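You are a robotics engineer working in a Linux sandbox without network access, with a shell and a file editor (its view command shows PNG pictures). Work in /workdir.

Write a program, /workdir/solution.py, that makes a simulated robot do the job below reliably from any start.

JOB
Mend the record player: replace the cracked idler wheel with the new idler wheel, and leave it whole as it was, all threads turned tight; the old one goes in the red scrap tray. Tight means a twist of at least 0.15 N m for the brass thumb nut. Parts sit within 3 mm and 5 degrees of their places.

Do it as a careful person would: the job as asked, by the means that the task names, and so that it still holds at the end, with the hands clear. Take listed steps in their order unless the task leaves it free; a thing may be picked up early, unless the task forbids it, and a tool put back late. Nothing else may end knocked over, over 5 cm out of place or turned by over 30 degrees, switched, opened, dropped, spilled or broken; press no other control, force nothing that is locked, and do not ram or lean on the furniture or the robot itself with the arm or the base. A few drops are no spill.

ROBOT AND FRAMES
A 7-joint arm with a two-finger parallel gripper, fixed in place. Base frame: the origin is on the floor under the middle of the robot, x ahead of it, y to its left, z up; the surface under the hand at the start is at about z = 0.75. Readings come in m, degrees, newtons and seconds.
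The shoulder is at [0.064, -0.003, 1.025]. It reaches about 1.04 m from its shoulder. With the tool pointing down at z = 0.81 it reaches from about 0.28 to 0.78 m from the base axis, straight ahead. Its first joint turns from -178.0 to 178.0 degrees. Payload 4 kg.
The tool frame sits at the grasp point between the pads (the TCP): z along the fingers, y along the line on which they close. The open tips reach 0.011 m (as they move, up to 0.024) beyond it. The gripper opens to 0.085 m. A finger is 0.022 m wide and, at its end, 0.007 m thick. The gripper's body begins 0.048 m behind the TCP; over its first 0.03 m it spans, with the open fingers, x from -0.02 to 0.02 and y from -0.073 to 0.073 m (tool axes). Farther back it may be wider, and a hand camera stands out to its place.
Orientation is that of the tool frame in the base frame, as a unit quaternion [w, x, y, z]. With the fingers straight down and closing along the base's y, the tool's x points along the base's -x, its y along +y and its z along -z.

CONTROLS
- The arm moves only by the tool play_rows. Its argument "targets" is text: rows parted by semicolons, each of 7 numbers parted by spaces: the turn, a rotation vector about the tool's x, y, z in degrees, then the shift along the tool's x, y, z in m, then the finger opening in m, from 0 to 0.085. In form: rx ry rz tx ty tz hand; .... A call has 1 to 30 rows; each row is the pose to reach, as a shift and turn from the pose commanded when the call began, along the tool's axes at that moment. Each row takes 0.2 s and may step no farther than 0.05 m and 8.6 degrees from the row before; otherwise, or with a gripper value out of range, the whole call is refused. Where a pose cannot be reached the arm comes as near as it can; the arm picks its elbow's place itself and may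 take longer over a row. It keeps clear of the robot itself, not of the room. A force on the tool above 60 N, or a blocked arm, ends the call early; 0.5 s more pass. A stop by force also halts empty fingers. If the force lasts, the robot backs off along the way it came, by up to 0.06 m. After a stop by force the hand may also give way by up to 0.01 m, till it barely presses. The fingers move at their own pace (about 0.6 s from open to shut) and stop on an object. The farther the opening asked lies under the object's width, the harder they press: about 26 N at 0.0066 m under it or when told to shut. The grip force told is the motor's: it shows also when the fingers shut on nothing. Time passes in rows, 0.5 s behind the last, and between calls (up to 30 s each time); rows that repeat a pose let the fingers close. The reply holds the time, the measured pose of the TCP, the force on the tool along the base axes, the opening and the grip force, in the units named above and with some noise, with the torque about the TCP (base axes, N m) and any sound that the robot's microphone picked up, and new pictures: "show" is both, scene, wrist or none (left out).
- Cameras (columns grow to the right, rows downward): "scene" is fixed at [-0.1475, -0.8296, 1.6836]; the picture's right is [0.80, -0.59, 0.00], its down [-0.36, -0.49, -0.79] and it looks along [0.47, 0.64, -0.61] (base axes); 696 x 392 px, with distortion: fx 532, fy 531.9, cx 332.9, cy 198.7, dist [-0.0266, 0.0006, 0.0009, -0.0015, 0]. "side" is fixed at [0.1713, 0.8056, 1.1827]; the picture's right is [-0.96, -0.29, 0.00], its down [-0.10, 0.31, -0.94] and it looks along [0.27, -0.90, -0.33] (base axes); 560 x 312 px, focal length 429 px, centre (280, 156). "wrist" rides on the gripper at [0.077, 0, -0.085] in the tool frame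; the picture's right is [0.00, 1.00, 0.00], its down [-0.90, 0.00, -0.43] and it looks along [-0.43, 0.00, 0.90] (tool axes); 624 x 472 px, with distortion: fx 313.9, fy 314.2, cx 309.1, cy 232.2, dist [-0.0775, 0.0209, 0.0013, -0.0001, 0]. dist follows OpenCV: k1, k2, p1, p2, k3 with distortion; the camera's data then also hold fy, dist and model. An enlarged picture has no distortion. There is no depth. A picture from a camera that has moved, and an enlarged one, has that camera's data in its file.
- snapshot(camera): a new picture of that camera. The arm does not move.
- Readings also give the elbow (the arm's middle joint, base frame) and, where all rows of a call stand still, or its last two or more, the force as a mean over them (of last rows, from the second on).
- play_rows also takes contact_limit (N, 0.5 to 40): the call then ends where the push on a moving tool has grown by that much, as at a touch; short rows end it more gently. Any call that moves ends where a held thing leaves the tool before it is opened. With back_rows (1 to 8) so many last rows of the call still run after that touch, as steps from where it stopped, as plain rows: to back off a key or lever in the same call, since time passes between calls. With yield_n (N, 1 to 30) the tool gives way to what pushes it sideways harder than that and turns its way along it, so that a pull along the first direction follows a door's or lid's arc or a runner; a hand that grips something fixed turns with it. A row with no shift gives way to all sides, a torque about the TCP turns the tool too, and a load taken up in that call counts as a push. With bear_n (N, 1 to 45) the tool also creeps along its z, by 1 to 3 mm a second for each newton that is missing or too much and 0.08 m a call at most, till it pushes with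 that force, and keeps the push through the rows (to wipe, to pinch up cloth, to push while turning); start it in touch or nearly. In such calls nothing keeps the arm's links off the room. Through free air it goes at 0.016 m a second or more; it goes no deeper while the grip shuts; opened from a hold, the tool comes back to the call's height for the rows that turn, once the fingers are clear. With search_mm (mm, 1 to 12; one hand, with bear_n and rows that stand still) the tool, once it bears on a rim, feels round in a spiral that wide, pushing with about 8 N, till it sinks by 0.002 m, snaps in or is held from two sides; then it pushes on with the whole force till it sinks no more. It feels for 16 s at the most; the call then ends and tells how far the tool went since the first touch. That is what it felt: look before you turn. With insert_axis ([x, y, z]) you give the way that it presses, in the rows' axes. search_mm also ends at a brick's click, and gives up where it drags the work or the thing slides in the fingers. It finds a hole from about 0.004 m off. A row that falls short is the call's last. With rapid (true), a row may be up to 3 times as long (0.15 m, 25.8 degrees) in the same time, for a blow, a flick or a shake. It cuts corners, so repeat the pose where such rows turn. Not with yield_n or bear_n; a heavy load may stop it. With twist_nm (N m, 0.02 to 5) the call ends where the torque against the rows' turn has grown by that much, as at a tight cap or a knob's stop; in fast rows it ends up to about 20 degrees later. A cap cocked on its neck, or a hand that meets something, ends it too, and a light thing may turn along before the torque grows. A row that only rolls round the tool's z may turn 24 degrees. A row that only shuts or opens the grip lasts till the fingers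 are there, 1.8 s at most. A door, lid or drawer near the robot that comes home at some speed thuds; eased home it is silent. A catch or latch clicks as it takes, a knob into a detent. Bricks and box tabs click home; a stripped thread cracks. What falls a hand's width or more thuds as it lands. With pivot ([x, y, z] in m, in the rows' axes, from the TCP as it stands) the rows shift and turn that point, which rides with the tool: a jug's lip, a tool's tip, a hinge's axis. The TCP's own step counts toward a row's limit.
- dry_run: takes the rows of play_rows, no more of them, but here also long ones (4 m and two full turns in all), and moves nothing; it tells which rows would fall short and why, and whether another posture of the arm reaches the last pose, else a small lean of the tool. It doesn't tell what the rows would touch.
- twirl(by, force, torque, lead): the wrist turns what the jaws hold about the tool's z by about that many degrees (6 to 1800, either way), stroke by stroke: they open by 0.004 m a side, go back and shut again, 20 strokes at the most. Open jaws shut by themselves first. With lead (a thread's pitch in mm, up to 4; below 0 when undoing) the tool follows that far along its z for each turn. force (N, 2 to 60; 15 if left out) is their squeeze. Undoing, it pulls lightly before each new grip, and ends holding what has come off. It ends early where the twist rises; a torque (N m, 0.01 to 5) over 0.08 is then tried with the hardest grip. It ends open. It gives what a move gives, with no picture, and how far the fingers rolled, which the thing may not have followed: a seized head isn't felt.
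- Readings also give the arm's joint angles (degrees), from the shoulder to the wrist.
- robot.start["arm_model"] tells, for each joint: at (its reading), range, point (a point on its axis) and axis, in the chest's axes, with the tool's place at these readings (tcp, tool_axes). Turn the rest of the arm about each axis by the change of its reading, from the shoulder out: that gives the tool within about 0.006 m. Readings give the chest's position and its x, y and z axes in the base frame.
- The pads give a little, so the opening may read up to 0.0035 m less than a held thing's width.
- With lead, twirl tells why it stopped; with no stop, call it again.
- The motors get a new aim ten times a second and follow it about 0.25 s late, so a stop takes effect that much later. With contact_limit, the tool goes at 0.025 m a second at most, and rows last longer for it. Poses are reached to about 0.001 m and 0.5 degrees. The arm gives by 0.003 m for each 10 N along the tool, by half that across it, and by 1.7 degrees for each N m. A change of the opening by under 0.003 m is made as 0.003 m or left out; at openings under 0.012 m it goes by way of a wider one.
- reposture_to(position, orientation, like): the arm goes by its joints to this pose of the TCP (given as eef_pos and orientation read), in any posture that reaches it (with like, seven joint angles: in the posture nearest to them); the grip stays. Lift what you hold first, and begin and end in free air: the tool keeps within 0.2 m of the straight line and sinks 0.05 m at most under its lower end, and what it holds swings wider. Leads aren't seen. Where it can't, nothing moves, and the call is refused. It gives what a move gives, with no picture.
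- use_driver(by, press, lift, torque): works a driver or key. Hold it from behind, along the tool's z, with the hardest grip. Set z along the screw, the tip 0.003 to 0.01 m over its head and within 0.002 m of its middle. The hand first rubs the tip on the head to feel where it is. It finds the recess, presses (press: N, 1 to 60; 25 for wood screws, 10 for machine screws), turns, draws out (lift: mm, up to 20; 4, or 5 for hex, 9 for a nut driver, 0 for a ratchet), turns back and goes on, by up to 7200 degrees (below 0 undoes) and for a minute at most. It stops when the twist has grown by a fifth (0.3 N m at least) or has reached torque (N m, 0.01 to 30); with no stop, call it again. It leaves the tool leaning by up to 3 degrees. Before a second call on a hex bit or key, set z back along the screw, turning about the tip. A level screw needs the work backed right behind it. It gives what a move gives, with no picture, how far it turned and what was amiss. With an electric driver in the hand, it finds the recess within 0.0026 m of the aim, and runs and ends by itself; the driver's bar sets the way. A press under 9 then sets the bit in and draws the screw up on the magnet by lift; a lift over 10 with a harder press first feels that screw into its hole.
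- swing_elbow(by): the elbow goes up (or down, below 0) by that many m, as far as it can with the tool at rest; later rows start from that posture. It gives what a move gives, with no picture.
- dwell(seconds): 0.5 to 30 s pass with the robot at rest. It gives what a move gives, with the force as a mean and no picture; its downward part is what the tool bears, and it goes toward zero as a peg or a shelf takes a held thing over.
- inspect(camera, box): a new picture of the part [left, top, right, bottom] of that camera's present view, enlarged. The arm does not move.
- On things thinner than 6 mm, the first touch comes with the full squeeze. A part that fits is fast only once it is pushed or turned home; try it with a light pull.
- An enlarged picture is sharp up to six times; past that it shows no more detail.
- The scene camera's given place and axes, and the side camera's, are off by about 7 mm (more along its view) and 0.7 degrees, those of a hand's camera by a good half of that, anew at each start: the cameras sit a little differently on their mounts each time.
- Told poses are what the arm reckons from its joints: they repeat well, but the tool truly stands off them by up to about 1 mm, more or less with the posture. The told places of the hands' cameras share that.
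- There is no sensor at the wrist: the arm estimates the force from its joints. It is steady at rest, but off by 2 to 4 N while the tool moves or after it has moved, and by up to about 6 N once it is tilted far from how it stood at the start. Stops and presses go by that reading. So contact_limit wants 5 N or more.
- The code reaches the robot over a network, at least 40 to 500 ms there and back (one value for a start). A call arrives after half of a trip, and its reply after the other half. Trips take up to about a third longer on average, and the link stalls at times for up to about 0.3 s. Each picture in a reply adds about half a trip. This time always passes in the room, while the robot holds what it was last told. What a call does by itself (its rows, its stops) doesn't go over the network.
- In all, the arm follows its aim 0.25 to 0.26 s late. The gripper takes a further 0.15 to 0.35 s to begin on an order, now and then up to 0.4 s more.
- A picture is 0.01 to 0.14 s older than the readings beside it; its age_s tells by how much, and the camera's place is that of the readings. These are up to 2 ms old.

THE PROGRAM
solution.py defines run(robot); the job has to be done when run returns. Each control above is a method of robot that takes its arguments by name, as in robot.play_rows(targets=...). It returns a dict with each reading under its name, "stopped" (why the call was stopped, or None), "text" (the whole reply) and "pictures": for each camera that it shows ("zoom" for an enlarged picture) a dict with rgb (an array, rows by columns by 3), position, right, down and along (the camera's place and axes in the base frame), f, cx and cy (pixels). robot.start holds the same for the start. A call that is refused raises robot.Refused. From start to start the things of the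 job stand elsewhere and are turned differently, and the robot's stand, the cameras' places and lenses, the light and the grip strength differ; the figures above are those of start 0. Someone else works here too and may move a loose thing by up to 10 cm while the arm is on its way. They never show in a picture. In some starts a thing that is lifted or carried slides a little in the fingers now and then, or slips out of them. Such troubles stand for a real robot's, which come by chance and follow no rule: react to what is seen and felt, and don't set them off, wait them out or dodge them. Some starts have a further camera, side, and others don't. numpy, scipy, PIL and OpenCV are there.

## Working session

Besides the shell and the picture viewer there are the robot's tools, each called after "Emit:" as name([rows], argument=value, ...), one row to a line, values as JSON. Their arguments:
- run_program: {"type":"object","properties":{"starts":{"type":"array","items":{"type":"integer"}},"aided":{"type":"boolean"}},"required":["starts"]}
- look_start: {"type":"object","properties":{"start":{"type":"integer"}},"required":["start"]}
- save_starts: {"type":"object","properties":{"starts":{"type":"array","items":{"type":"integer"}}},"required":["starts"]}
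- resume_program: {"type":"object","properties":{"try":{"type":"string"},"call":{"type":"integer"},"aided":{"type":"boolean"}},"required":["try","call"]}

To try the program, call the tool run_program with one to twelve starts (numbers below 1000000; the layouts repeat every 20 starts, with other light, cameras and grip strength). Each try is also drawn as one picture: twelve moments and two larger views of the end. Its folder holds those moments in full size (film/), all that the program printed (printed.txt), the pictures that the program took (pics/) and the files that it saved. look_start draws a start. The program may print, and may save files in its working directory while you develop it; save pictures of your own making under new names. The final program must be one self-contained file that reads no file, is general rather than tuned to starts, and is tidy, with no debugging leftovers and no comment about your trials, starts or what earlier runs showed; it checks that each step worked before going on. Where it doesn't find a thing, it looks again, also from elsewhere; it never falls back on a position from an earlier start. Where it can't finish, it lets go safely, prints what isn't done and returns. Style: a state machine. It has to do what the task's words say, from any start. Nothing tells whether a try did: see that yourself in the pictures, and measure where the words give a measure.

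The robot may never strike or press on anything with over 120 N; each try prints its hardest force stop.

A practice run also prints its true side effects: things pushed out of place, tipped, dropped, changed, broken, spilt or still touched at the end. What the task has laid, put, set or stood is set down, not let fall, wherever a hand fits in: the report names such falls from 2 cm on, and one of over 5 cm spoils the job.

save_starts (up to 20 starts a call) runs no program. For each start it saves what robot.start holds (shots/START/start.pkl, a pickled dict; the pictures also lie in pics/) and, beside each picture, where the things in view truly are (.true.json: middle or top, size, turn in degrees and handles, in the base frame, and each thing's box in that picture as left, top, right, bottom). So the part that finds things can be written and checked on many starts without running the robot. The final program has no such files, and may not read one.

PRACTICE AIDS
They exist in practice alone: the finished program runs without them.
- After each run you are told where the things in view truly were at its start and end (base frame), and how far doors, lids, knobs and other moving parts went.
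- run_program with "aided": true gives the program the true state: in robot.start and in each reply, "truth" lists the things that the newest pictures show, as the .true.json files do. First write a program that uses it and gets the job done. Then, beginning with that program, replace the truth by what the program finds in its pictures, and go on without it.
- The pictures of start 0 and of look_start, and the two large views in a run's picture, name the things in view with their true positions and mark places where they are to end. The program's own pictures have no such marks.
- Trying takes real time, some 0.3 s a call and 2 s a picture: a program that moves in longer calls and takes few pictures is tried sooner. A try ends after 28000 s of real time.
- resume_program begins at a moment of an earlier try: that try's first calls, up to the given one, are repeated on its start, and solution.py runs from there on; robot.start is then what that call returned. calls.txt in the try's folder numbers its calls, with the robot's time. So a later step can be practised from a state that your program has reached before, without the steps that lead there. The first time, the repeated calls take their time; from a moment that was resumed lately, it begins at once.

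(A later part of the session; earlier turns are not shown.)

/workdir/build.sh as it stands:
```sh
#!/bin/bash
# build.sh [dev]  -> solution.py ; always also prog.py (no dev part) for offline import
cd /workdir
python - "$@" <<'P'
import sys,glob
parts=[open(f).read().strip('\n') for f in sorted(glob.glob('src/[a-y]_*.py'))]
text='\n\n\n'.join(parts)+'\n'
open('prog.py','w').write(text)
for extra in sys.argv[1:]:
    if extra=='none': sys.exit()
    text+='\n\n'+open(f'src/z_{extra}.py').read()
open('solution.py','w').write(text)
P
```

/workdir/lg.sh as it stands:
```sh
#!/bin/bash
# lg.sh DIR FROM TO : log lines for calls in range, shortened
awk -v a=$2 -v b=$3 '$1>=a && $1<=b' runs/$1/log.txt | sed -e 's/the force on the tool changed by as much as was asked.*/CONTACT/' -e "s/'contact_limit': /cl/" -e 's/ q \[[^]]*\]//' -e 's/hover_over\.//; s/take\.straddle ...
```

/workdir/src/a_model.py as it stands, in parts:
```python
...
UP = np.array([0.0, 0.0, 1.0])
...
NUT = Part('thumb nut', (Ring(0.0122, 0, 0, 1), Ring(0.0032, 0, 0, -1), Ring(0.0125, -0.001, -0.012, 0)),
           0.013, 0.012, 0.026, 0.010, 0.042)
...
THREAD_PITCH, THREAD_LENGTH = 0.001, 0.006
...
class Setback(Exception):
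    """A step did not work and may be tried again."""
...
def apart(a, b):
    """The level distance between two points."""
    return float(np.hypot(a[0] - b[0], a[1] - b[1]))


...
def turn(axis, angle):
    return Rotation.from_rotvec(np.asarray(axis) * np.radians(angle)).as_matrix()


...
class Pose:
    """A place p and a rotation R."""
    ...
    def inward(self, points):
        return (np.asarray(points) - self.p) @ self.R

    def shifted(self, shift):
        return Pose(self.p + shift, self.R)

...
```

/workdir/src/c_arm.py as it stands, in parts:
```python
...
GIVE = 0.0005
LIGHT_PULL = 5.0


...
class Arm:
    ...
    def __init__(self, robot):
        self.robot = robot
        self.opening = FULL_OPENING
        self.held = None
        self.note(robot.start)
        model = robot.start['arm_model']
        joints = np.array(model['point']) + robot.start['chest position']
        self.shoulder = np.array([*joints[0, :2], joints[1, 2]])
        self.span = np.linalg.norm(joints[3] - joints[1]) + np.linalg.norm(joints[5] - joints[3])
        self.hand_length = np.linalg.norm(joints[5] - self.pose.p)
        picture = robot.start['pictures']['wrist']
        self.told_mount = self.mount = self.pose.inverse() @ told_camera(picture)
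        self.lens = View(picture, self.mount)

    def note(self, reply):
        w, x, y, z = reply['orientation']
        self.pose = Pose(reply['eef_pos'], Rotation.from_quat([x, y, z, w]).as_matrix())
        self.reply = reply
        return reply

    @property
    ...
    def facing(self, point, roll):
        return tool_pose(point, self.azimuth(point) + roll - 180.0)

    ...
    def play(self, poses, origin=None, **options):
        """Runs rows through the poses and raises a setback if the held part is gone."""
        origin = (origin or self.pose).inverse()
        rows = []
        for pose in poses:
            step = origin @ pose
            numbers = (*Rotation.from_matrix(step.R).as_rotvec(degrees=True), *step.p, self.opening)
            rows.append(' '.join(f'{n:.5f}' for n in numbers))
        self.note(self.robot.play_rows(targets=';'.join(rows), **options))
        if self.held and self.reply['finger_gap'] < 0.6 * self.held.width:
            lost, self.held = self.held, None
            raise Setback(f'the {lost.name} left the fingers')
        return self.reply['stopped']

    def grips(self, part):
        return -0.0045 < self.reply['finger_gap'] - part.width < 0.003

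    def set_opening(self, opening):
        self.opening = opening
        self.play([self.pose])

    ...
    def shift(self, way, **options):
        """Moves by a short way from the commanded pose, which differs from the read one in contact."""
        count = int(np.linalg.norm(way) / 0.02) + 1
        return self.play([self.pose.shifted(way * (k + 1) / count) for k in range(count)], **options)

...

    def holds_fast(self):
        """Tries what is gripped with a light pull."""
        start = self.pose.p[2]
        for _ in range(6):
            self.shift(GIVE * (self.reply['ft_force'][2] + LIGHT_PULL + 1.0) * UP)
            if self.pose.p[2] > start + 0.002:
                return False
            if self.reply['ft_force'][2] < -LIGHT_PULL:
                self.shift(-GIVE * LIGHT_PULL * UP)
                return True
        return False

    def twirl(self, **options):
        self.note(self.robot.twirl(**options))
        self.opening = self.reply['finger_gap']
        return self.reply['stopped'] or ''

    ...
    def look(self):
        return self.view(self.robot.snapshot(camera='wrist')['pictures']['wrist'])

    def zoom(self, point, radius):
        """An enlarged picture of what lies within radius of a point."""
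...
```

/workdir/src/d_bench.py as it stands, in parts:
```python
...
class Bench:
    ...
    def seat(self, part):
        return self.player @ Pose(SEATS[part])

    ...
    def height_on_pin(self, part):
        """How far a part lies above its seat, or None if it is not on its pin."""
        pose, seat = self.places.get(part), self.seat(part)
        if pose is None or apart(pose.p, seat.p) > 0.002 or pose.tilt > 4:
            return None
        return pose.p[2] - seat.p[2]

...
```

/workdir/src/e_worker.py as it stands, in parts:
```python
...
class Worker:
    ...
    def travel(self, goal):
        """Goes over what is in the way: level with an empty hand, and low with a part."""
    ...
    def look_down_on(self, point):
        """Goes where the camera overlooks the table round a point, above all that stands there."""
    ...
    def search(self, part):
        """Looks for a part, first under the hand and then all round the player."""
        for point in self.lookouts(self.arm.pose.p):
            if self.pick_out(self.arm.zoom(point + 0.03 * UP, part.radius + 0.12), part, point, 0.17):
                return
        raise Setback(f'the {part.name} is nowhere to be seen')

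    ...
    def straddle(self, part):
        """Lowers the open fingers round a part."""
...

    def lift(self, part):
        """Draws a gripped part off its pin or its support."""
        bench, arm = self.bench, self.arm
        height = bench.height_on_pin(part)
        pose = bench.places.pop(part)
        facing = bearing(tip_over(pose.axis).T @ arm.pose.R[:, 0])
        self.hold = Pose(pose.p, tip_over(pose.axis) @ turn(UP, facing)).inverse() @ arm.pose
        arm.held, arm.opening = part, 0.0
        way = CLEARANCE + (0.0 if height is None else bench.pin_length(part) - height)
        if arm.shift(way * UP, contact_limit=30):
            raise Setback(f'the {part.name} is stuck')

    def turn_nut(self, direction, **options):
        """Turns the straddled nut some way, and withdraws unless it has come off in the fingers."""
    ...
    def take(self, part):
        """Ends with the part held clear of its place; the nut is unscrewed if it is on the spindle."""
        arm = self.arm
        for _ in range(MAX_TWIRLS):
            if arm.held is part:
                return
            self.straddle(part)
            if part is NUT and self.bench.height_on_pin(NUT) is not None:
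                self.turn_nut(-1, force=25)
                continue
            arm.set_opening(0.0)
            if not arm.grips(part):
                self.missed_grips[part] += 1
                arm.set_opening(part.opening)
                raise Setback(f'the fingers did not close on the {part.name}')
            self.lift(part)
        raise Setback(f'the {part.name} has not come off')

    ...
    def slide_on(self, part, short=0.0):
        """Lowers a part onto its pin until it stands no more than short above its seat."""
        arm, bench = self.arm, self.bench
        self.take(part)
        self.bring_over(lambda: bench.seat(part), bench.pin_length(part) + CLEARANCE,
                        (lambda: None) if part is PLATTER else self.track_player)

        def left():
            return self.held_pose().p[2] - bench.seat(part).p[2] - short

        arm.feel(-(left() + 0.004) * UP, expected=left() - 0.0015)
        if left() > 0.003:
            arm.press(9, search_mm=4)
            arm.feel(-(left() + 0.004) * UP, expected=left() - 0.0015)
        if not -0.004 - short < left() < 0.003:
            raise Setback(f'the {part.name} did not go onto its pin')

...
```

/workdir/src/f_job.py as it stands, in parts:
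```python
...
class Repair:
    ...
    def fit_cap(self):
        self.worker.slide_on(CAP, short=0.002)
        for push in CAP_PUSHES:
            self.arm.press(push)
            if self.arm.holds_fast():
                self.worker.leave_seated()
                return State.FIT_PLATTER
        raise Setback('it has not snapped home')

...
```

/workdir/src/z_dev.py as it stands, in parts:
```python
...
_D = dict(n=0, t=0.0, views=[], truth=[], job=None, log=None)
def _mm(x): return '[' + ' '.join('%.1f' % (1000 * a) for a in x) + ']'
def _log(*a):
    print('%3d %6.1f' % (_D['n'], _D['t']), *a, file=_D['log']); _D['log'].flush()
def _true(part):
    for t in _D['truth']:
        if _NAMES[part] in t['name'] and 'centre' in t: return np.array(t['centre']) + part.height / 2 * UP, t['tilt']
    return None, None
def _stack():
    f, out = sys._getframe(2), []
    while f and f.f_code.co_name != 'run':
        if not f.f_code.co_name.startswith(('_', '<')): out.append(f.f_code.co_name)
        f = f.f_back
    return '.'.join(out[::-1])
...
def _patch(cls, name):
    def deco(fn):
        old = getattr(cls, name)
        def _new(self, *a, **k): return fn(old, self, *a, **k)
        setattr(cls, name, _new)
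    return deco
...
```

```bash
cd /workdir && grep -E "twirl|LOOK thumb" runs/014_start9/log.txt | sed -e 's/remove_nut.set_aside.take.turn_nut.//; s/tighten_nut.turn_nut.//' | cut -c1-330; ./lg.sh 014_start3 69 80 220;  ./lg.sh 014_start4 174 180 220
```

```text
 31   48.2   LOOK thumb nut True [0.9, 0.9, 0.09] moved [-0.0 -0.1 -0.5] tilt 0.0 pin -0.5 | err [0.4 -0.1 -0.8] tilt 0
 34  128.7 twirl 1 {'by': -1800, 'lead': -1.0, 'force': 25} [475.8 -32.2 895.0] F [-0.1, -1.2, -1.0] g 0.0385 0.0 q [-46, 44, -70, 104, 47, 66, 175]  ['fingers rolled: -940.0', 'strokes: 6']
 41  139.2   LOOK thumb nut True [0.91, 0.91, 0.19, 0.12] moved [0.0 0.0 2.7] tilt 0.0 pin 2.2 | err [0.5 0.0 -1.1] tilt 0
 44  220.3 twirl 1 {'by': -1800, 'lead': -1.0, 'force': 25} [475.7 -32.7 898.5] F [0.5, -1.3, -0.1] g 0.0385 0.0 q [-47, 46, -72, 104, 48, 68, 175]  ['fingers rolled: -940.0', 'strokes: 6']
 51  230.9   LOOK thumb nut True [0.88, 0.88, 0.12, 0.12] moved [0.0 0.0 2.5] tilt 0.0 pin 4.7 | err [0.6 0.1 -0.6] tilt 0
 54  308.5 twirl 1 {'by': -1800, 'lead': -1.0, 'force': 25} [475.7 -32.8 900.0] F [-0.6, -2.7, -2.6] g 0.0387 0.1 q [-29, 29, -35, 104, 20, 53, 49] it turns too hard, or the strokes slip, at about 0.53 N m ['fingers rolled: -581.0', 'strokes: 8']
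 60  314.6   LOOK thumb nut True [0.88, 0.88, 0.08] moved [-0.0 -0.0 0.7] tilt 0.0 pin 5.4 | err [0.5 -0.0 -0.9] tilt 0
 63  383.2 twirl 1 {'by': -1800, 'lead': -1.0, 'force': 25} [475.6 -32.7 900.0] F [-0.1, -0.5, -0.4] g 0.0387 0.0 q [-25, 27, -28, 104, 15, 52, 54] it turns too hard, or the strokes slip, at about 0.53 N m ['fingers rolled: -402.0', 'strokes: 8']
 69  389.6   LOOK thumb nut True [0.85, 0.85, 0.1] moved [0.0 -0.0 0.1] tilt 0.0 pin 5.5 | err [0.4 0.1 -0.8] tilt 0
 72  464.8 twirl 1 {'by': -1800, 'lead': -1.0, 'force': 25} [475.9 -32.5 901.0] F [-0.1, -0.2, -0.6] g 0.0387 0.0 q [-44, 39, -62, 103, 39, 62, 158]  ['fingers rolled: -556.0', 'strokes: 8']
 79  475.3   LOOK thumb nut True [0.87, 0.87, 0.12, 0.11] moved [-0.0 0.0 0.2] tilt 0.0 pin 5.7 | err [0.2 -0.1 -0.6] tilt 0
 82  543.7 twirl 1 {'by': -1800, 'lead': -1.0, 'force': 25} [475.3 -32.8 900.6] F [0.0, -1.0, 0.6] g 0.0387 0.2 q [-24, 27, -28, 104, 16, 52, 52] it turns too hard, or the strokes slip, at about 0.53 N m ['fingers rolled: -402.0', 'strokes: 8']
 88  550.1   LOOK thumb nut True [0.84, 0.84, 0.09, 0.11] moved [0.0 0.0 -0.3] tilt 0.0 pin 5.4 | err [0.2 0.1 -0.9] tilt 0
 91  628.4 twirl 1 {'by': -1800, 'lead': -1.0, 'force': 25} [475.6 -32.5 900.0] F [-1.5, 0.3, -0.1] g 0.0387 0.1 q [-24, 27, -28, 104, 16, 52, 52] it turns too hard, or the strokes slip, at about 0.52 N m ['fingers rolled: -401.0', 'strokes: 9']
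 97  634.6   LOOK thumb nut True [0.84, 0.84, 0.11] moved [-0.0 -0.0 0.2] tilt 0.0 pin 5.6 | err [0.3 0.1 -0.7] tilt 0
100  709.1 twirl 1 {'by': -1800, 'lead': -1.0, 'force': 25} [474.9 -32.3 901.3] F [-1.0, 0.1, -1.1] g 0.0387 0.1 q [-44, 39, -62, 104, 39, 62, 158]  ['fingers rolled: -556.0', 'strokes: 8']
110  730.9   LOOK thumb nut True [0.88, 0.88, 0.09] moved [-0.0 0.0 -0.0] tilt 0.0 pin 5.6 | err [0.2 0.0 -0.7] tilt 0
113  782.9 twirl 1 {'by': -1800, 'lead': -1.0, 'force': 25} [475.6 -32.5 899.0] F [-0.7, -2.1, -1.4] g 0.0387 0.0 q [-19, 26, -21, 104, 12, 52, 28] it turns too hard, or the strokes slip, at about 0.54 N m ['fingers rolled: -259.0', 'strokes: 6']
119  788.0   LOOK thumb nut True [0.87, 0.87, 0.11] moved [0.0 -0.0 -0.1] tilt 0.0 pin 5.5 | err [0.4 0.0 -0.8] tilt 0
122  862.5 twirl 1 {'by': -1800, 'lead': -1.0, 'force': 25} [476.0 -32.5 900.7] F [-0.2, -1.7, -2.4] g 0.0387 0.1 q [-44, 40, -63, 103, 40, 63, 157]  ['fingers rolled: -557.0', 'strokes: 8']
129  873.1   LOOK thumb nut True [0.88, 0.88, 0.13] moved [-0.0 0.0 0.4] tilt 0.0 pin 5.9 | err [0.3 -0.1 -0.5] tilt 0
132  954.2 twirl 1 {'by': -1800, 'lead': -1.0, 'force': 25} [475.1 -31.9 901.3] F [-0.8, -3.4, -1.2] g 0.0387 0.1 q [-2, 24, 4, 105, -1, 51, -52] it turns too hard, or the strokes slip, at about 0.53 N m ['fingers rolled: -460.0', 'strokes: 9']
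138  959.7   LOOK thumb nut True [0.87, 0.87, 0.12] moved [0.0 0.0 -0.2] tilt 0.0 pin 5.7 | err [1.3 0.0 -0.6] tilt 0
141  998.1 twirl 1 {'by': -1800, 'lead': -1.0, 'force': 25} [476.1 -32.5 903.0] F [-0.8, -0.3, -2.2] g 0.026 38.5 q [-49, 49, -77, 103, 51, 72, 172] it has come off its thread and is still held ['fingers rolled: -401.0', 'strokes: 4']
152 1015.7   LOOK thumb nut True [0.75, 0.75, 0.22, 0.06] moved [0.6 -0.7 0.9] tilt 0.0 pin None | err [0.8 -0.3 -0.3] tilt 0
261 1162.8   LOOK thumb nut True [0.73, 0.73, 0.09, 0.2] moved [-0.5 0.1 0.0] tilt 0.0 pin None | err [0.4 -0.3 -0.3] tilt 0
276 1179.1   LOOK thumb nut True [0.88, 0.88, 0.12] moved [0.2 0.1 -0.4] tilt 0.0 pin 5.4 | err [1.1 0.1 -1.0] tilt 0
279 1246.9 twirl 1 {'by': 1800, 'lead': 1.0, 'force': 15, 'torque': 0.3} [475.6 -32.5 894.7] F [-0.9, -1.9, 1.0] g 0.0387 0.1 q [41, 42, 74, 107, -45, 67, -176]  ['fingers rolled: 940.0', 'strokes: 6']
286 1257.4   LOOK thumb nut True [0.88, 0.88, 0.12] moved [-0.0 0.0 -2.5] tilt 0.0 pin 2.8 | err [0.3 -0.0 -0.5] tilt 0
289 1324.7 twirl 1 {'by': 1800, 'lead': 1.0, 'force': 15, 'torque': 0.3} [474.9 -32.7 894.1] F [0.5, -1.9, 0.5] g 0.0385 0.0 q [42, 43, 75, 107, -45, 68, -176]  ['fingers rolled: 940.0', 'strokes: 6']
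296 1335.2   LOOK thumb nut True [0.89, 0.89, 0.12] moved [-0.0 -0.0 -2.8] tilt 0.0 pin 0.1 | err [0.5 -0.1 -1.3] tilt 0
299 1368.4 twirl 1 {'by': 1800, 'lead': 1.0, 'force': 15, 'torque': 0.3} [474.4 -32.6 892.3] F [-0.2, -1.7, -0.7] g 0.0385 0.1 q [19, 27, 34, 107, -19, 52, -45] the twist at the wrist rose to the torque asked for ['fingers rolled: 284.0', 'strokes: 4']
305 1374.6   LOOK thumb nut True [0.91, 0.91, 0.09] moved [-0.0 -0.0 -0.8] tilt 0.0 pin -0.7 | err [0.7 0.1 -1.1] tilt 0
 69  288.7 set_aside.str.move 2  [347.1 476.2 904.1] F [0.0, -0.7, 2.5] g 0.0588 0.0  
 70  290.6 set_aside.str.feel 2 {cl6.0} [346.0 476.3 878.6] F [0.8, -0.9, 1.4] g 0.0588 0.1  
 71  292.8 set_aside.take.set_opening.play 1  [346.1 476.0 878.7] F [0.6, -1.0, 0.8] g 0.0372 44.7  
 72  294.2 set_aside.take.lift 4 {cl30} [346.0 476.0 900.0] F [0.4, -1.2, 0.1] g 0.0267 0.0 stopped in row 2: the held thing left the tool; the commanded pose is now the measured one 
 72  294.2 SETBACK the platter is stuck
 73  295.4 attempt.recover.rise_to.move 3  [346.5 476.3 931.3] F [0.0, -1.6, 1.6] g 0.0 33.2 stopped in row 3: the held thing left the tool; the commanded pose is now the measured one 
 73  295.4 STATE REMOVE_PLATTER
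 74  297.3 set_aside.str.search.lookouts.look_down_on.rise_to.move 6  [346.2 475.5 1070.7] F [-0.2, 0.6, -0.6] g 0.0853 0.1  
 75  298.9 set_aside.str.search.lookouts.look_down_on.move 3  [362.3 502.8 1069.7] F [0.6, -1.9, 1.0] g 0.0853 0.0  
 77  298.9   PICK platter True [343.2 473.9 868.3] 0 | true [343.0 474.0 867.0] 0
 78  302.6 set_aside.str.travel 8  [343.2 473.3 1069.3] F [0.7, -0.5, 1.7] g 0.0584 0.1  
 79  304.8 set_aside.str.travel.move 7  [343.0 473.6 905.0] F [1.5, -1.3, -0.2] g 0.058 0.2  
 80  304.8   LOOK platter True [0.92, 0.92, 0.06, 0.03] moved [-0.1 0.3 -1.3] tilt 0.1 pin None | err [0.0 0.3 -0.0] tilt 0
174  429.2 slide_on.take.set_opening.play 1  [198.1 448.5 801.6] F [-0.1, 0.0, 1.3] g 0.0376 31.3  
175  430.3 slide_on.take.lift 1 {cl30} [197.8 449.2 813.9] F [-0.2, -0.6, -3.5] g 0.0376 32.1  
176  431.9 slide_on.bring_over.travel 22  [224.9 438.5 861.2] F [-0.9, 0.3, -0.1] g 0.0272 1.1 stopped in row 6: the held thing left the tool; the commanded pose is now the measured one 
176  431.9 SETBACK a move ended early: stopped in row 6: the held thing left the tool; the commanded pose is now the measured one
177  433.1 attempt.recover.rise_to.move 3  [225.0 438.3 891.9] F [-1.0, 0.0, -0.8] g 0.0 24.1  
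177  433.1 STATE FIT_PLATTER
178  435.1 slide_on.str.search.lookouts.look_down_on.rise_to.move 7  [224.8 437.6 1069.1] F [-1.5, 0.7, 0.5] g 0.0853 0.0  
179  436.3 slide_on.str.search.lookouts.look_down_on.move 3  [236.1 466.9 1069.2] F [0.2, 1.0, 0.5] g 0.0853 0.1  
```

```bash
cd /workdir && for s in 0 1 2 3 4 5 6 7 8 9 10 11; do echo "== $s"; grep -E "twirl|LOOK thumb" runs/014_start$s/log.txt | awk '/twirl/{print p, $0} /LOOK/{match($0,/pin [^ ]*/); p=substr($0,RSTART,RLENGTH)}' | sed -e "s/[a-z_.]*twirl 1 {'by': \(-\?\)1800[^}]*}/\1T/; s/ q \[[^]]*\]//; s/'fingers rolled: //; s/'strokes: //; s/it has come off its thread and is still held/OFF/; s/the twist at the wrist rose to the torque asked for/TIGHT/; s/ F \[[^]]*\]//" | awk '{$3="";$4=""; printf "%s; ", $0}' | sed 's/\[[-0-9.]* [-0-9.]* \([0-9.]*\)\]/z\1/g; s/g 0.0[0-9]* //g' | cut -c1-520; echo; done; ./lg.sh 014_start9 51 55 250; ./lg.sh 014_start9 138 142 250
```

```text
== 0
pin -0.5   -T z893.9 0.1 [-780.0', 5']; pin 1.8   -T z897.5 0.1 [-780.0', 5']; pin 4.0   -T z904.0 25.7 OFF [-780.0', 5']; pin 5.2   T z897.1 0.0 [960.0', 6']; pin 2.7   T z892.4 0.0 [960.0', 6']; pin 0.2   T z892.5 0.1 TIGHT [253.0', 4']; 

== 1
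pin 0.0   -T z894.6 0.0 [-780.0', 5']; pin 1.9   -T z897.1 0.0 [-780.0', 5']; pin 4.1   -T z903.7 32.4 OFF [-600.0', 4']; pin 5.4   T z895.9 0.0 [960.0', 6']; pin 3.0   T z891.6 0.1 [960.0', 6']; pin 0.2   T z891.6 0.0 TIGHT [252.0', 4']; 

== 2
pin -0.2   -T z894.9 0.2 [-940.0', 6']; pin 2.7   -T z898.0 0.0 [-940.0', 6']; pin 4.9   -T z903.3 38.7 OFF [-400.0', 3']; pin 5.5   T z896.5 0.1 [920.0', 6']; pin 2.9   T z894.6 0.1 [920.0', 6']; pin 0.5   T z891.7 0.0 TIGHT [316.0', 4']; 

== 3
pin -0.1   -T z894.9 0.1 [-910.0', 6']; pin 2.2   -T z897.0 0.1 [-910.0', 6']; pin 5.3   -T z904.4 44.6 OFF [-370.0', 3']; pin 5.3   T z897.1 0.0 [910.0', 6']; pin 3.0   T z894.0 0.0 [910.0', 6']; pin 0.1   T z892.4 0.1 TIGHT [332.0', 4']; 

== 4
pin -0.1   -T z894.5 0.1 [-920.0', 6']; pin 2.4   -T z898.5 0.0 [-920.0', 6']; pin 5.0   -T z903.5 31.1 OFF [-380.0', 3']; pin 6.0   T z896.3 0.1 [920.0', 6']; pin 3.5   T z895.0 0.1 [920.0', 6']; pin 0.5   T z892.7 0.2 TIGHT [341.0', 4']; 

== 5
pin -0.2   -T z896.8 0.1 [-940.0', 6']; pin 2.5   -T z899.1 0.0 [-940.0', 6']; pin 5.0   -T z902.8 26.0 OFF [-400.0', 3']; pin 5.6   T z897.4 0.0 [940.0', 6']; pin 2.6   T z892.9 0.0 [940.0', 6']; pin 0.3   T z891.9 0.0 TIGHT [310.0', 4']; 

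== 6
pin -0.1   -T z894.4 0.0 [-930.0', 6']; pin 2.3   -T z897.0 0.0 [-930.0', 6']; pin 5.1   -T z904.7 31.0 OFF [-390.0', 3']; pin 5.6   T z896.1 0.0 [930.0', 6']; pin 3.0   T z894.0 0.0 [930.0', 6']; pin 0.7   T z893.7 0.1 TIGHT [300.0', 4']; 

== 7
pin -0.1   -T z895.6 0.1 [-940.0', 6']; pin 2.5   -T z897.7 0.0 [-940.0', 6']; pin 5.2   -T z903.8 43.6 OFF [-400.0', 3']; pin 5.1   T z895.2 0.1 [940.0', 6']; pin 3.3   T z893.2 0.0 [940.0', 6']; pin 0.6   T z892.3 0.1 TIGHT [310.0', 4']; 

== 8
pin -0.2   -T z895.5 0.1 [-940.0', 6']; pin 2.6   -T z897.8 0.0 [-940.0', 6']; pin 5.0   -T z903.5 43.9 OFF [-400.0', 3']; pin 5.8   T z896.6 0.1 [940.0', 6']; pin 3.1   T z894.5 0.0 [940.0', 6']; pin 0.6   T z893.2 0.1 TIGHT [306.0', 4']; 

== 9
pin -0.5   -T z895.0 0.0 [-940.0', 6']; pin 2.2   -T z898.5 0.0 [-940.0', 6']; pin 4.7   -T z900.0 0.1 it turns too hard, or the strokes slip, at about 0.53 N m [-581.0', 8']; pin 5.4   -T z900.0 0.0 it turns too hard, or the strokes slip, at about 0.53 N m [-402.0', 8']; pin 5.5   -T z901.0 0.0 [-556.0', 8']; pin 5.7   -T z900.6 0.2 it turns too hard, or the strokes slip, at about 0.53 N m [-402.0', 8']; pin 5.4   -T z900.0 0.1 it turns too hard, or the strokes slip, at about 0.52 N m [-401.0', 9']; pin 5.6   -T z

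== 10
pin -0.3   -T z894.1 0.0 [-750.0', 5']; pin 1.6   -T z894.8 0.0 [-750.0', 5']; pin 3.7   -T z903.8 27.6 OFF [-750.0', 5']; pin 5.6   T z898.0 0.0 [930.0', 6']; pin 3.3   T z895.9 0.0 [930.0', 6']; pin 0.7   T z893.1 0.2 TIGHT [300.0', 4']; 

== 11
pin -0.4   -T z894.8 0.1 [-940.0', 6']; pin 2.5   -T z898.6 0.1 [-940.0', 6']; pin 5.0   -T z902.8 35.9 OFF [-400.0', 3']; pin 5.9   T z897.0 0.2 [940.0', 6']; pin 3.3   T z893.4 0.1 [940.0', 6']; pin 0.9   T z893.2 0.0 TIGHT [284.0', 4']; 

 51  230.9   LOOK thumb nut True [0.88, 0.88, 0.12, 0.12] moved [0.0 0.0 2.5] tilt 0.0 pin 4.7 | err [0.6 0.1 -0.6] tilt 0
 52  232.5 set_aside.str.move 2  [475.9 -33.0 923.8] F [0.0, -0.4, -1.1] g 0.0425 0.0  
 53  234.1 set_aside.str.feel 2 {cl6.0} [475.2 -32.5 896.8] F [1.0, 0.8, 1.1] g 0.0425 0.0  
 54  308.5 set_aside.take.turn_nut.twirl 1 {'by': -1800, 'lead': -1.0, 'force': 25} [475.7 -32.8 900.0] F [-0.6, -2.7, -2.6] g 0.0387 0.1 it turns too hard, or the strokes slip, at about 0.53 N m ['fingers rolled: -581.0', 'strokes: 8']
 55  309.5 set_aside.take.turn_nut 2  [475.3 -33.3 926.6] F [-0.2, -0.5, -2.0] g 0.0387 0.1  
138  959.7   LOOK thumb nut True [0.87, 0.87, 0.12] moved [0.0 0.0 -0.2] tilt 0.0 pin 5.7 | err [1.3 0.0 -0.6] tilt 0
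139  961.1 set_aside.str.move 2  [475.2 -33.3 924.1] F [-0.2, -1.1, 0.4] g 0.0416 0.1  
140  962.7 set_aside.str.feel 2 {cl6.0} [475.2 -32.9 897.4] F [0.0, -2.3, 1.1] g 0.0416 0.1  
141  998.1 set_aside.take.turn_nut.twirl 1 {'by': -1800, 'lead': -1.0, 'force': 25} [476.1 -32.5 903.0] F [-0.8, -0.3, -2.2] g 0.026 38.5 it has come off its thread and is still held ['fingers rolled: -401.0', 'strokes: 4']
142  999.2 set_aside.take.turn_nut.lift 1 {cl30} [475.5 -32.8 917.5] F [-0.2, -0.4, -2.2] g 0.026 38.6  
```

```bash
cd /workdir && cat > anom.py <<'E'
# anom.py PREFIX : unusual lines in the logs of a batch
import sys,glob,re,numpy as np
def vec(s): return np.array([float(x) for x in s.split()])
for d in sorted(glob.glob(f'runs/{sys.argv[1]}_start*'),key=lambda d:int(d.split('start')[1])):
    out=[]; state=''; lo=1
    for l in open(d+'/log.txt'):
        l=l.rstrip(); bad=False
        if 'STATE' in l: state=l.split()[-1]
        if 'SETBACK' in l or 'REFUSED' in l or ('PICK' in l and state!='SURVEY'): bad=True
        if '  LOOK' in l:
            m=re.search(r'moved \[([^]]*)\]',l); e=re.search(r'err \[([^]]*)\]',l); s=re.search(r'(True|False) \[([^]]*)\]',l)
            bad='False' in l or np.linalg.norm(vec(m.group(1))[:2])>2.5 or (e and np.linalg.norm(vec(e.group(1)))>2.6) or max(vec(s.group(2).replace(',',' ')))<0.6
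        if '  HOLD' in l:
            m=re.search(r'slid\(tool\) \[([^]]*)\] tilt (\S+)',l); e=re.search(r'err\(tool\) \[([^]]*)\] tilt (\S+)',l)
            bad=np.linalg.norm(vec(m.group(1)))>2 or float(m.group(2))>3 or (e and (np.linalg.norm(vec(e.group(1))[:2])>1.7 or abs(vec(e.group(1))[2])>2.8 or float(e.group(2))>3))
        if '  TRACK' in l:
            m=re.search(r'TRACK \[([^]]*)\].*support (\S+)',l); bad=np.linalg.norm(vec(m.group(1)))>1.2 or float(m.group(2))<0.55
        if 'search_mm' in l or 'too hard' in l or 'thud' in l or 'crack\'' in l: bad=True; l=re.sub(r' F \[.*q \[[^]]*\]','',l); l=re.sub(r' \S*\.(\S+\.\S+) ',r' \1 ',l)
        if bad: out.append(re.sub(' +',' ',l)[:int(sys.argv[2]) if len(sys.argv)>2 else 170])
    print('==',d[5:]); print('\n'.join(out[:14]+(['...'] if len(out)>14 else [])),end='\n' if out else '')
E
python anom.py 014 | grep -v "too hard"
```

```text
== 014_start0
 61 277.9 HOLD thumb nut slid(tool) [-0.1 0.1 3.4] tilt 0.3 | err(tool) [0.5 0.7 0.8] tilt 0
157 407.0 SETBACK it has not snapped home
167 417.5 SETBACK it has not snapped home
192 444.6 SETBACK it has not snapped home
== 014_start1
== 014_start2
== 014_start3
 72 294.2 SETBACK the platter is stuck
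 77 298.9 PICK platter True [343.2 473.9 868.3] 0 | true [343.0 474.0 867.0] 0
 96 330.9 TRACK [-3.3 -1.9 0.0] yaw -39.36 support 0.75
155 419.9 SETBACK the keeper cap left the fingers
161 426.0 PICK keeper cap True [392.0 395.7 832.6] 0 | true [392.0 395.0 832.2] 0
192 472.9 HOLD platter slid(tool) [0.3 -0.0 4.2] tilt 0.3 | err(tool) [0.4 -0.7 -0.1] tilt 0
== 014_start4
 73 293.6 SETBACK the platter left the fingers
 79 299.1 PICK platter True [288.1 424.8 831.6] 33 | true [297.0 418.0 835.0] 33
 82 305.1 LOOK platter True [0.93, 0.93, 0.07, 0.08] moved [0.1 -0.5 -0.3] tilt 33.4 pin None | err [-8.7 6.2 -3.7] tilt 33
176 431.9 SETBACK a move ended early: stopped in row 6: the held thing left the tool; the commanded pose is now the measured one
181 436.3 PICK platter True [212.0 443.3 791.8] 0 | true [211.0 444.0 792.0] 0
192 456.3 HOLD platter slid(tool) [-0.5 -0.1 3.3] tilt 0.0 | err(tool) [-0.1 0.1 1.2] tilt 0
== 014_start5
 92 330.5 HOLD keeper cap slid(tool) [-0.2 0.2 0.8] tilt 0.2 | err(tool) [-1.8 0.7 1.8] tilt 0
110 355.6 HOLD cracked idler wheel slid(tool) [-0.6 -0.0 0.3] tilt 1.0 | err(tool) [-1.4 1.1 1.0] tilt 2
131 392.4 HOLD new idler wheel slid(tool) [0.0 0.1 0.1] tilt 1.2 | err(tool) [-1.8 1.2 1.3] tilt 1
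== 014_start6
== 014_start7
 59 287.2 HOLD thumb nut slid(tool) [-0.4 -0.0 2.1] tilt 0.2 | err(tool) [-0.8 0.4 0.2] tilt 0
157 447.0 LOOK platter True [0.15, 0.76, 0.02] moved [-58.7 57.2 -0.1] tilt 0.2 pin None | err [-0.1 -1.5 -0.7] tilt 0
== 014_start8
== 014_start9
102 711.7 SETBACK the thumb nut has not come off
== 014_start10
 64 277.1 LOOK thumb nut True [0.59, 0.59, 0.23, 0.16] moved [0.1 -0.7 0.7] tilt 0.0 pin None | err [-1.1 -1.6 -0.5] tilt 0
 92 316.2 HOLD keeper cap slid(tool) [0.0 0.0 0.0] tilt 0.0 | err(tool) [-0.9 1.5 1.0] tilt 0
110 338.3 HOLD cracked idler wheel slid(tool) [-0.5 0.3 0.1] tilt 0.3 | err(tool) [-0.6 1.9 1.6] tilt 1
131 370.8 HOLD new idler wheel slid(tool) [0.3 0.1 0.5] tilt 1.7 | err(tool) [-0.8 1.6 1.4] tilt 1
136 383.6 press.play 6 {'bear_n': 9, 'search_mm': 4} [484.8 -79.0 847.5] stopped in row 6: it sank and bears again, or is held from two sides; the commanded pose is now t
== 014_start11
179 447.1 SETBACK the thumb nut left the fingers
185 453.7 PICK thumb nut True [526.5 -73.3 831.8] 0 | true [526.0 -73.0 832.0] 0
```

```bash
cd /workdir && ./lg.sh 014_start10 129 141 330; python mkres.py 014_start9 60 && cat > src/z_exp.py <<'E'
def _after(job):
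    arm, w, b = job.arm, job.worker, job.bench
    def say(tag):
        r = arm.reply; print(tag, _mm(arm.pose.p), r['ft_force'], r.get('wrist_torque'), r['stopped'] and r['stopped'][:70], [l for l in r['text'].split('\n') if 'heard' in l])
    b.places[NUT] = b.seat(NUT).shifted(0.0054 * UP)
    w.straddle(NUT); say('straddle'); print(list(arm.reply))
    arm.set_opening(0.0); say('shut')
    for k in range(6):
        arm.shift(0.0015 * UP); say('up')
    for k in range(4):
        arm.play([arm.pose @ Pose((0, 0, 0), turn(UP, -15))]); say('turn')
E
./build.sh dev res exp
```

```text
129  370.8 slide_on.bring_over.travel.move 2  [486.2 -78.9 878.2] F [-2.3, -1.3, -0.4] g 0.05 27.8  
130  370.8   TRACK [0.0 0.2 0.0] yaw -87.20 support 0.68
131  370.8   HOLD new idler wheel slid(tool) [0.3 0.1 0.5] tilt 1.7 | err(tool) [-0.8 1.6 1.4] tilt 1
132  372.1 slide_on.bring_over.move 2  [485.4 -79.8 878.8] F [-1.1, 0.6, -0.6] g 0.05 27.7  
133  373.6 slide_on.feel 2 {cl6.0} [485.4 -79.2 864.1] F [-1.3, 0.7, 1.7] g 0.05 27.7 stopped in row 2: CONTACT
134  374.4 slide_on.feel 1  [485.5 -79.1 863.6] F [-1.2, 0.3, 2.2] g 0.05 27.9  
135  375.1 slide_on.feel 1  [485.4 -79.1 863.8] F [-1.7, -0.4, 0.6] g 0.05 27.8  
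136  383.6 slide_on.press.play 6 {'bear_n': 9, 'search_mm': 4} [484.8 -79.0 847.5] F [0.8, -1.3, 0.1] g 0.05 27.8 stopped in row 6: it sank and bears again, or is held from two sides; the commanded pose is now the measured one ['the tool went since the first touch: [-0.0006, 0.0003, 0.0]']
137  384.8 slide_on.feel 1 {cl6.0} [484.8 -79.0 847.5] F [0.7, -1.6, 0.0] g 0.05 27.6 stopped in row 1: CONTACT
138  386.0 leave_seated.let_go.set_opening.play 1  [484.8 -79.0 847.5] F [0.5, -1.8, -0.5] g 0.066 0.1  
139  386.9 leave_seated.let_go 2  [484.3 -78.7 873.9] F [-1.6, -0.1, 1.7] g 0.066 0.1  
140  386.9   LOOK new idler wheel True [0.97, 0.97] moved [0.2 -0.1 0.4] tilt 0.2 pin -0.4 | err [-0.2 -1.8 -0.6] tilt 0
140  386.9 STATE FIT_CAP
141  388.8 slide_on.str.travel 5  [509.4 -142.1 899.9] F [-0.9, -0.6, 1.2] g 0.034 0.0  
```

Emit:
resume_program(try="014_start9", call=60, aided=true)

```text
start 9: the program ran to its end; ended at 329 s after 16 calls; force stops 0; side effects: ph nut is still touched; picture: runs/015_start9/film.png
truly, at the start (base frame, m): portable record player middle [0.474, -0.078, 0.815], turned -84.0 degrees; new idler wheel middle [0.59, 0.19, 0.771], turned 180.0 degrees; record platter middle [0.475, -0.033, 0.846], turned -84.0 degrees; brass thumb nut middle [0.475, -0.033, 0.873], turned -84.0 degrees; red scrap tray top [0.576, -0.328, 0.754], turned -94.0 degrees; red scrap tray middle [0.576, -0.328, 0.764], turned -94.0 degrees
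truly, at the end (base frame, m): portable record player middle [0.474, -0.078, 0.815], turned -84.0 degrees; new idler wheel middle [0.59, 0.19, 0.771], turned 180.0 degrees; record platter middle [0.475, -0.033, 0.846], turned -84.0 degrees; brass thumb nut middle [0.474, -0.034, 0.888], turned 93.0 degrees; red scrap tray top [0.576, -0.328, 0.754], turned -94.0 degrees; spares board middle [0.59, 0.19, 0.762], turned -90.0 degrees; record player leaflet middle [0.769, -0.085, 0.883], turned -89.0 degrees; red scrap tray middle [0.576, -0.328, 0.764], turned -94.0 degrees
straddle [475.6 -33.7 897.9] [0.7, 0.1, 2.9] [-0.02, 0.0, 0.02] None []
['stopped', 'text', 't', 'eef_pos', 'orientation', 'ft_force', 'wrist_torque', 'finger_gap', 'grip_force', 'joint angles', 'elbow', "joints allow a turn about the tool's z of", 'chest position', 'chest axes', 'truth', 'pictures']
shut [475.3 -32.6 898.7] [-0.9, 2.3, 0.8] [0.0, -0.32, -0.13] None []
up [475.3 -32.6 898.7] [-1.5, 2.3, -1.7] [0.07, -0.36, -0.12] None []
up [475.7 -33.3 901.6] [-0.5, 1.0, -2.4] [0.04, -0.06, -0.13] None []
up [475.7 -33.1 902.4] [0.7, 0.1, -2.1] [0.08, 0.07, -0.18] None []
up [475.9 -33.3 904.6] [0.4, -1.1, -1.6] [0.13, -0.06, -0.21] None []
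up [475.5 -33.3 905.6] [0.2, 0.0, -2.3] [-0.08, -0.05, -0.17] None []
up [475.4 -33.3 907.3] [0.6, 1.4, -2.1] [-0.34, -0.1, -0.2] None []
turn [475.9 -33.8 907.1] [-0.6, -0.4, -2.9] [-0.02, -0.17, -0.25] None []
turn [475.8 -33.9 907.2] [-1.1, 0.1, -1.3] [-0.02, -0.28, -0.06] None []
turn [476.1 -34.3 907.3] [-0.7, 0.2, -1.0] [0.02, -0.18, -0.09] None []
turn [475.3 -33.8 907.4] [0.2, -1.6, -1.5] [0.16, -0.05, -0.16] None []
calls 16 sim 329 real 16
```

```bash
cd /workdir && cat > ed.py <<'E'
def sub(f,a,b,n=1):
    s=open(f).read(); assert s.count(a)>=1,(f,a); open(f,'w').write(s.replace(a,b) if n==0 else s.replace(a,b,n))
def cut(f,a,b,new=''):
    "replace from the start of a up to (not including) b"
    s=open(f).read(); i=s.index(a); j=s.index(b,i+1) if b else len(s); open(f,'w').write(s[:i]+new+s[j:])
A,B,C,D,E,F=['src/%s.py'%x for x in('a_model','b_vision','c_arm','d_bench','e_worker','f_job')]
Z='src/z_dev.py'
E
python - <<'E'
from ed import *
cut(C,'    def holds_fast','    def twirl','''    def comes_away(self):
        """Tries what is gripped with a light pull."""
        start = self.pose.p[2]
        self.shift(0.004 * UP)
        if self.pose.p[2] > start + 0.002:
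            return True
        self.shift(-0.004 * UP)
        return False

''')
sub(C,'\nLIGHT_PULL = 5.0','')
sub(C,'''        self.held = None
        self.note''','''        self.held = None
        self.sounds = ''
        self.note''')
sub(C,'''        self.reply = reply
''','''        self.reply = reply
        self.sounds += str(reply.get('heard', ''))
''')
sub(C,'''        if self.held and self.reply['finger_gap'] < 0.6 * self.held.width:
            lost, self.held = self.held, None
            raise Setback(f'the {lost.name} left the fingers')
        return self.reply['stopped']
''','''        stopped = self.reply['stopped'] or ''
        if self.held and ('left the tool' in stopped or self.reply['finger_gap'] < 0.6 * self.held.width):
            lost, self.held = self.held, None
            raise Setback(f'the {lost.name} left the fingers')
        return stopped
''')
sub(F,'''            if self.arm.holds_fast():''','''            if any(sound in self.arm.sounds for sound in ('snap', 'click')):''')
sub(E,'''        arm.held, arm.opening = part, 0.0
''','''        arm.held, arm.opening, arm.sounds = part, 0.0, ''
''')
cut(E,'            if part is NUT and self.bench.height_on_pin(NUT) is not None:',"        raise Setback(f'the {part.name} has not come off')",'''            height = self.bench.height_on_pin(NUT) if part is NUT else None
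            if height is None or height > THREAD_LENGTH - THREAD_PITCH:
                self.close_on(part)
                if height is None or arm.comes_away():
                    self.lift(part)
                    continue
            self.turn_nut(-1, force=25)
''')
sub(E,'''    def lift(self''','''    def close_on(self, part):
        self.arm.set_opening(0.0)
        if not self.arm.grips(part):
            self.missed_grips[part] += 1
            self.arm.set_opening(part.opening)
            raise Setback(f'the fingers did not close on the {part.name}')

    def lift(self''')
E
cat > src/z_drop.py <<'E'
# ---- drop test (development only): lets parts go in mid carry to exercise the recovery ----
import random
MAX_SETBACKS = 14
_DROP = dict(left=None, rng=None)
_DROPS = {'REMOVE_NUT': 3, 'REMOVE_CAP': 3, 'FIT_CAP': 3, 'FIT_NUT': 3, 'REMOVE_PLATTER': 0, 'FIT_PLATTER': 0, 'SCRAP_OLD_WHEEL': 1, 'FIT_NEW_WHEEL': 1}
_DATA = True
@_patch(Arm, 'follow')
def _follow(old, self, route):
    st = _stack(); state = st.split('.')[0].upper(); part = self.held
    if _DROP['rng'] is None: _DROP['rng'] = random.Random(int(1e4 * abs(self.pose.p).sum()) + int(self.lens.focal[0] * 100)); _DROP['left'] = dict(_DROPS)
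    rng = _DROP['rng']
    if not (part and 'bring_over.travel' in st and _DROP['left'].get(state) and len(route) > 3): return old(self, route)
    _DROP['left'][state] -= 1
    j = _D['job']; b = j.bench
    if state in ('REMOVE_NUT', 'REMOVE_CAP') and _DROP['left'][state] < _DROPS[state] - 1:
        route = [Pose(p.p, self.pose.R) for p in route]
    k = rng.randrange(1, len(route))
    old(self, route[:k]); start = self.pose.p
    self.held = None; self.opening = part.width + 0.006
    rest = route[k:k + 2]; self.play([Pose(start + s * (rest[-1].p - start), self.pose.R) for s in (0.1, 0.2, 0.5, 1.0)] if apart(start, rest[-1].p) < 0.04 else [self.pose] * 3)
    self.shift(0.05 * UP); j.worker.look_down_on(start); self.look(); t, tilt = _true(part)
    rel = lambda p: None if p is None else _mm(b.player.inward(p))
    _log('  DROP', part.name, 'at', rel(start), '->', rel(t), 'tilt', tilt); print('DROP', part.name[:6], rel(start), rel(t), tilt)
    if _DATA and t is not None and tilt > 15 and part.radius < 0.02:
        c = t - part.height / 2 * UP; self.opening = part.opening
        self.zoom(start * [1, 1, 0] + (b.table + 0.03) * UP, 0.13); self.zoom(c, part.radius + 0.015)
        for roll in (0, 60, -60, 120):
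            j.worker.travel(self.facing(c + 0.05 * UP, roll)); self.zoom(c, part.radius + 0.012)
        self.opening = 0.085; j.worker.look_down_on(start)
        if tilt > 42: raise KeyboardInterrupt
    raise Setback(f'the {part.name} left the fingers (test)')
_run2 = run
def run(robot):
    try: _run2(robot)
    except KeyboardInterrupt: pass
E
python - <<'E'
# natural carries: a part that lands flat is first put back where the carry began
s=open('/workdir/src/z_drop.py').read()
s=s.replace('''    if state in ('REMOVE_NUT', 'REMOVE_CAP') and _DROP['left'][state] < _DROPS[state] - 1:
        route = [Pose(p.p, self.pose.R) for p in route]
''','''    first = _DROP.setdefault(state, route)
    if first is not route:
        j.worker.travel(first[0]); route = first
''').replace("'bring_over.travel' in st and","st.endswith('bring_over.travel') and").replace("and len(route) > 3)","and (len(route) > 3 or state in _DROP))")
open('/workdir/src/z_drop.py','w').write(s)
E
sed -i "s/if 'thud'.*//" anom.py; ./build.sh dev drop; python -c "import solution"; grep -n "def _stack" -A6 src/z_dev.py | head -8
```

```text
13:def _stack():
14-    f, out = sys._getframe(2), []
15-    while f and f.f_code.co_name != 'run':
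16-        if not f.f_code.co_name.startswith(('_', '<')): out.append(f.f_code.co_name)
17-        f = f.f_back
18-    return '.'.join(out[::-1])
19-class _Proxy:
```

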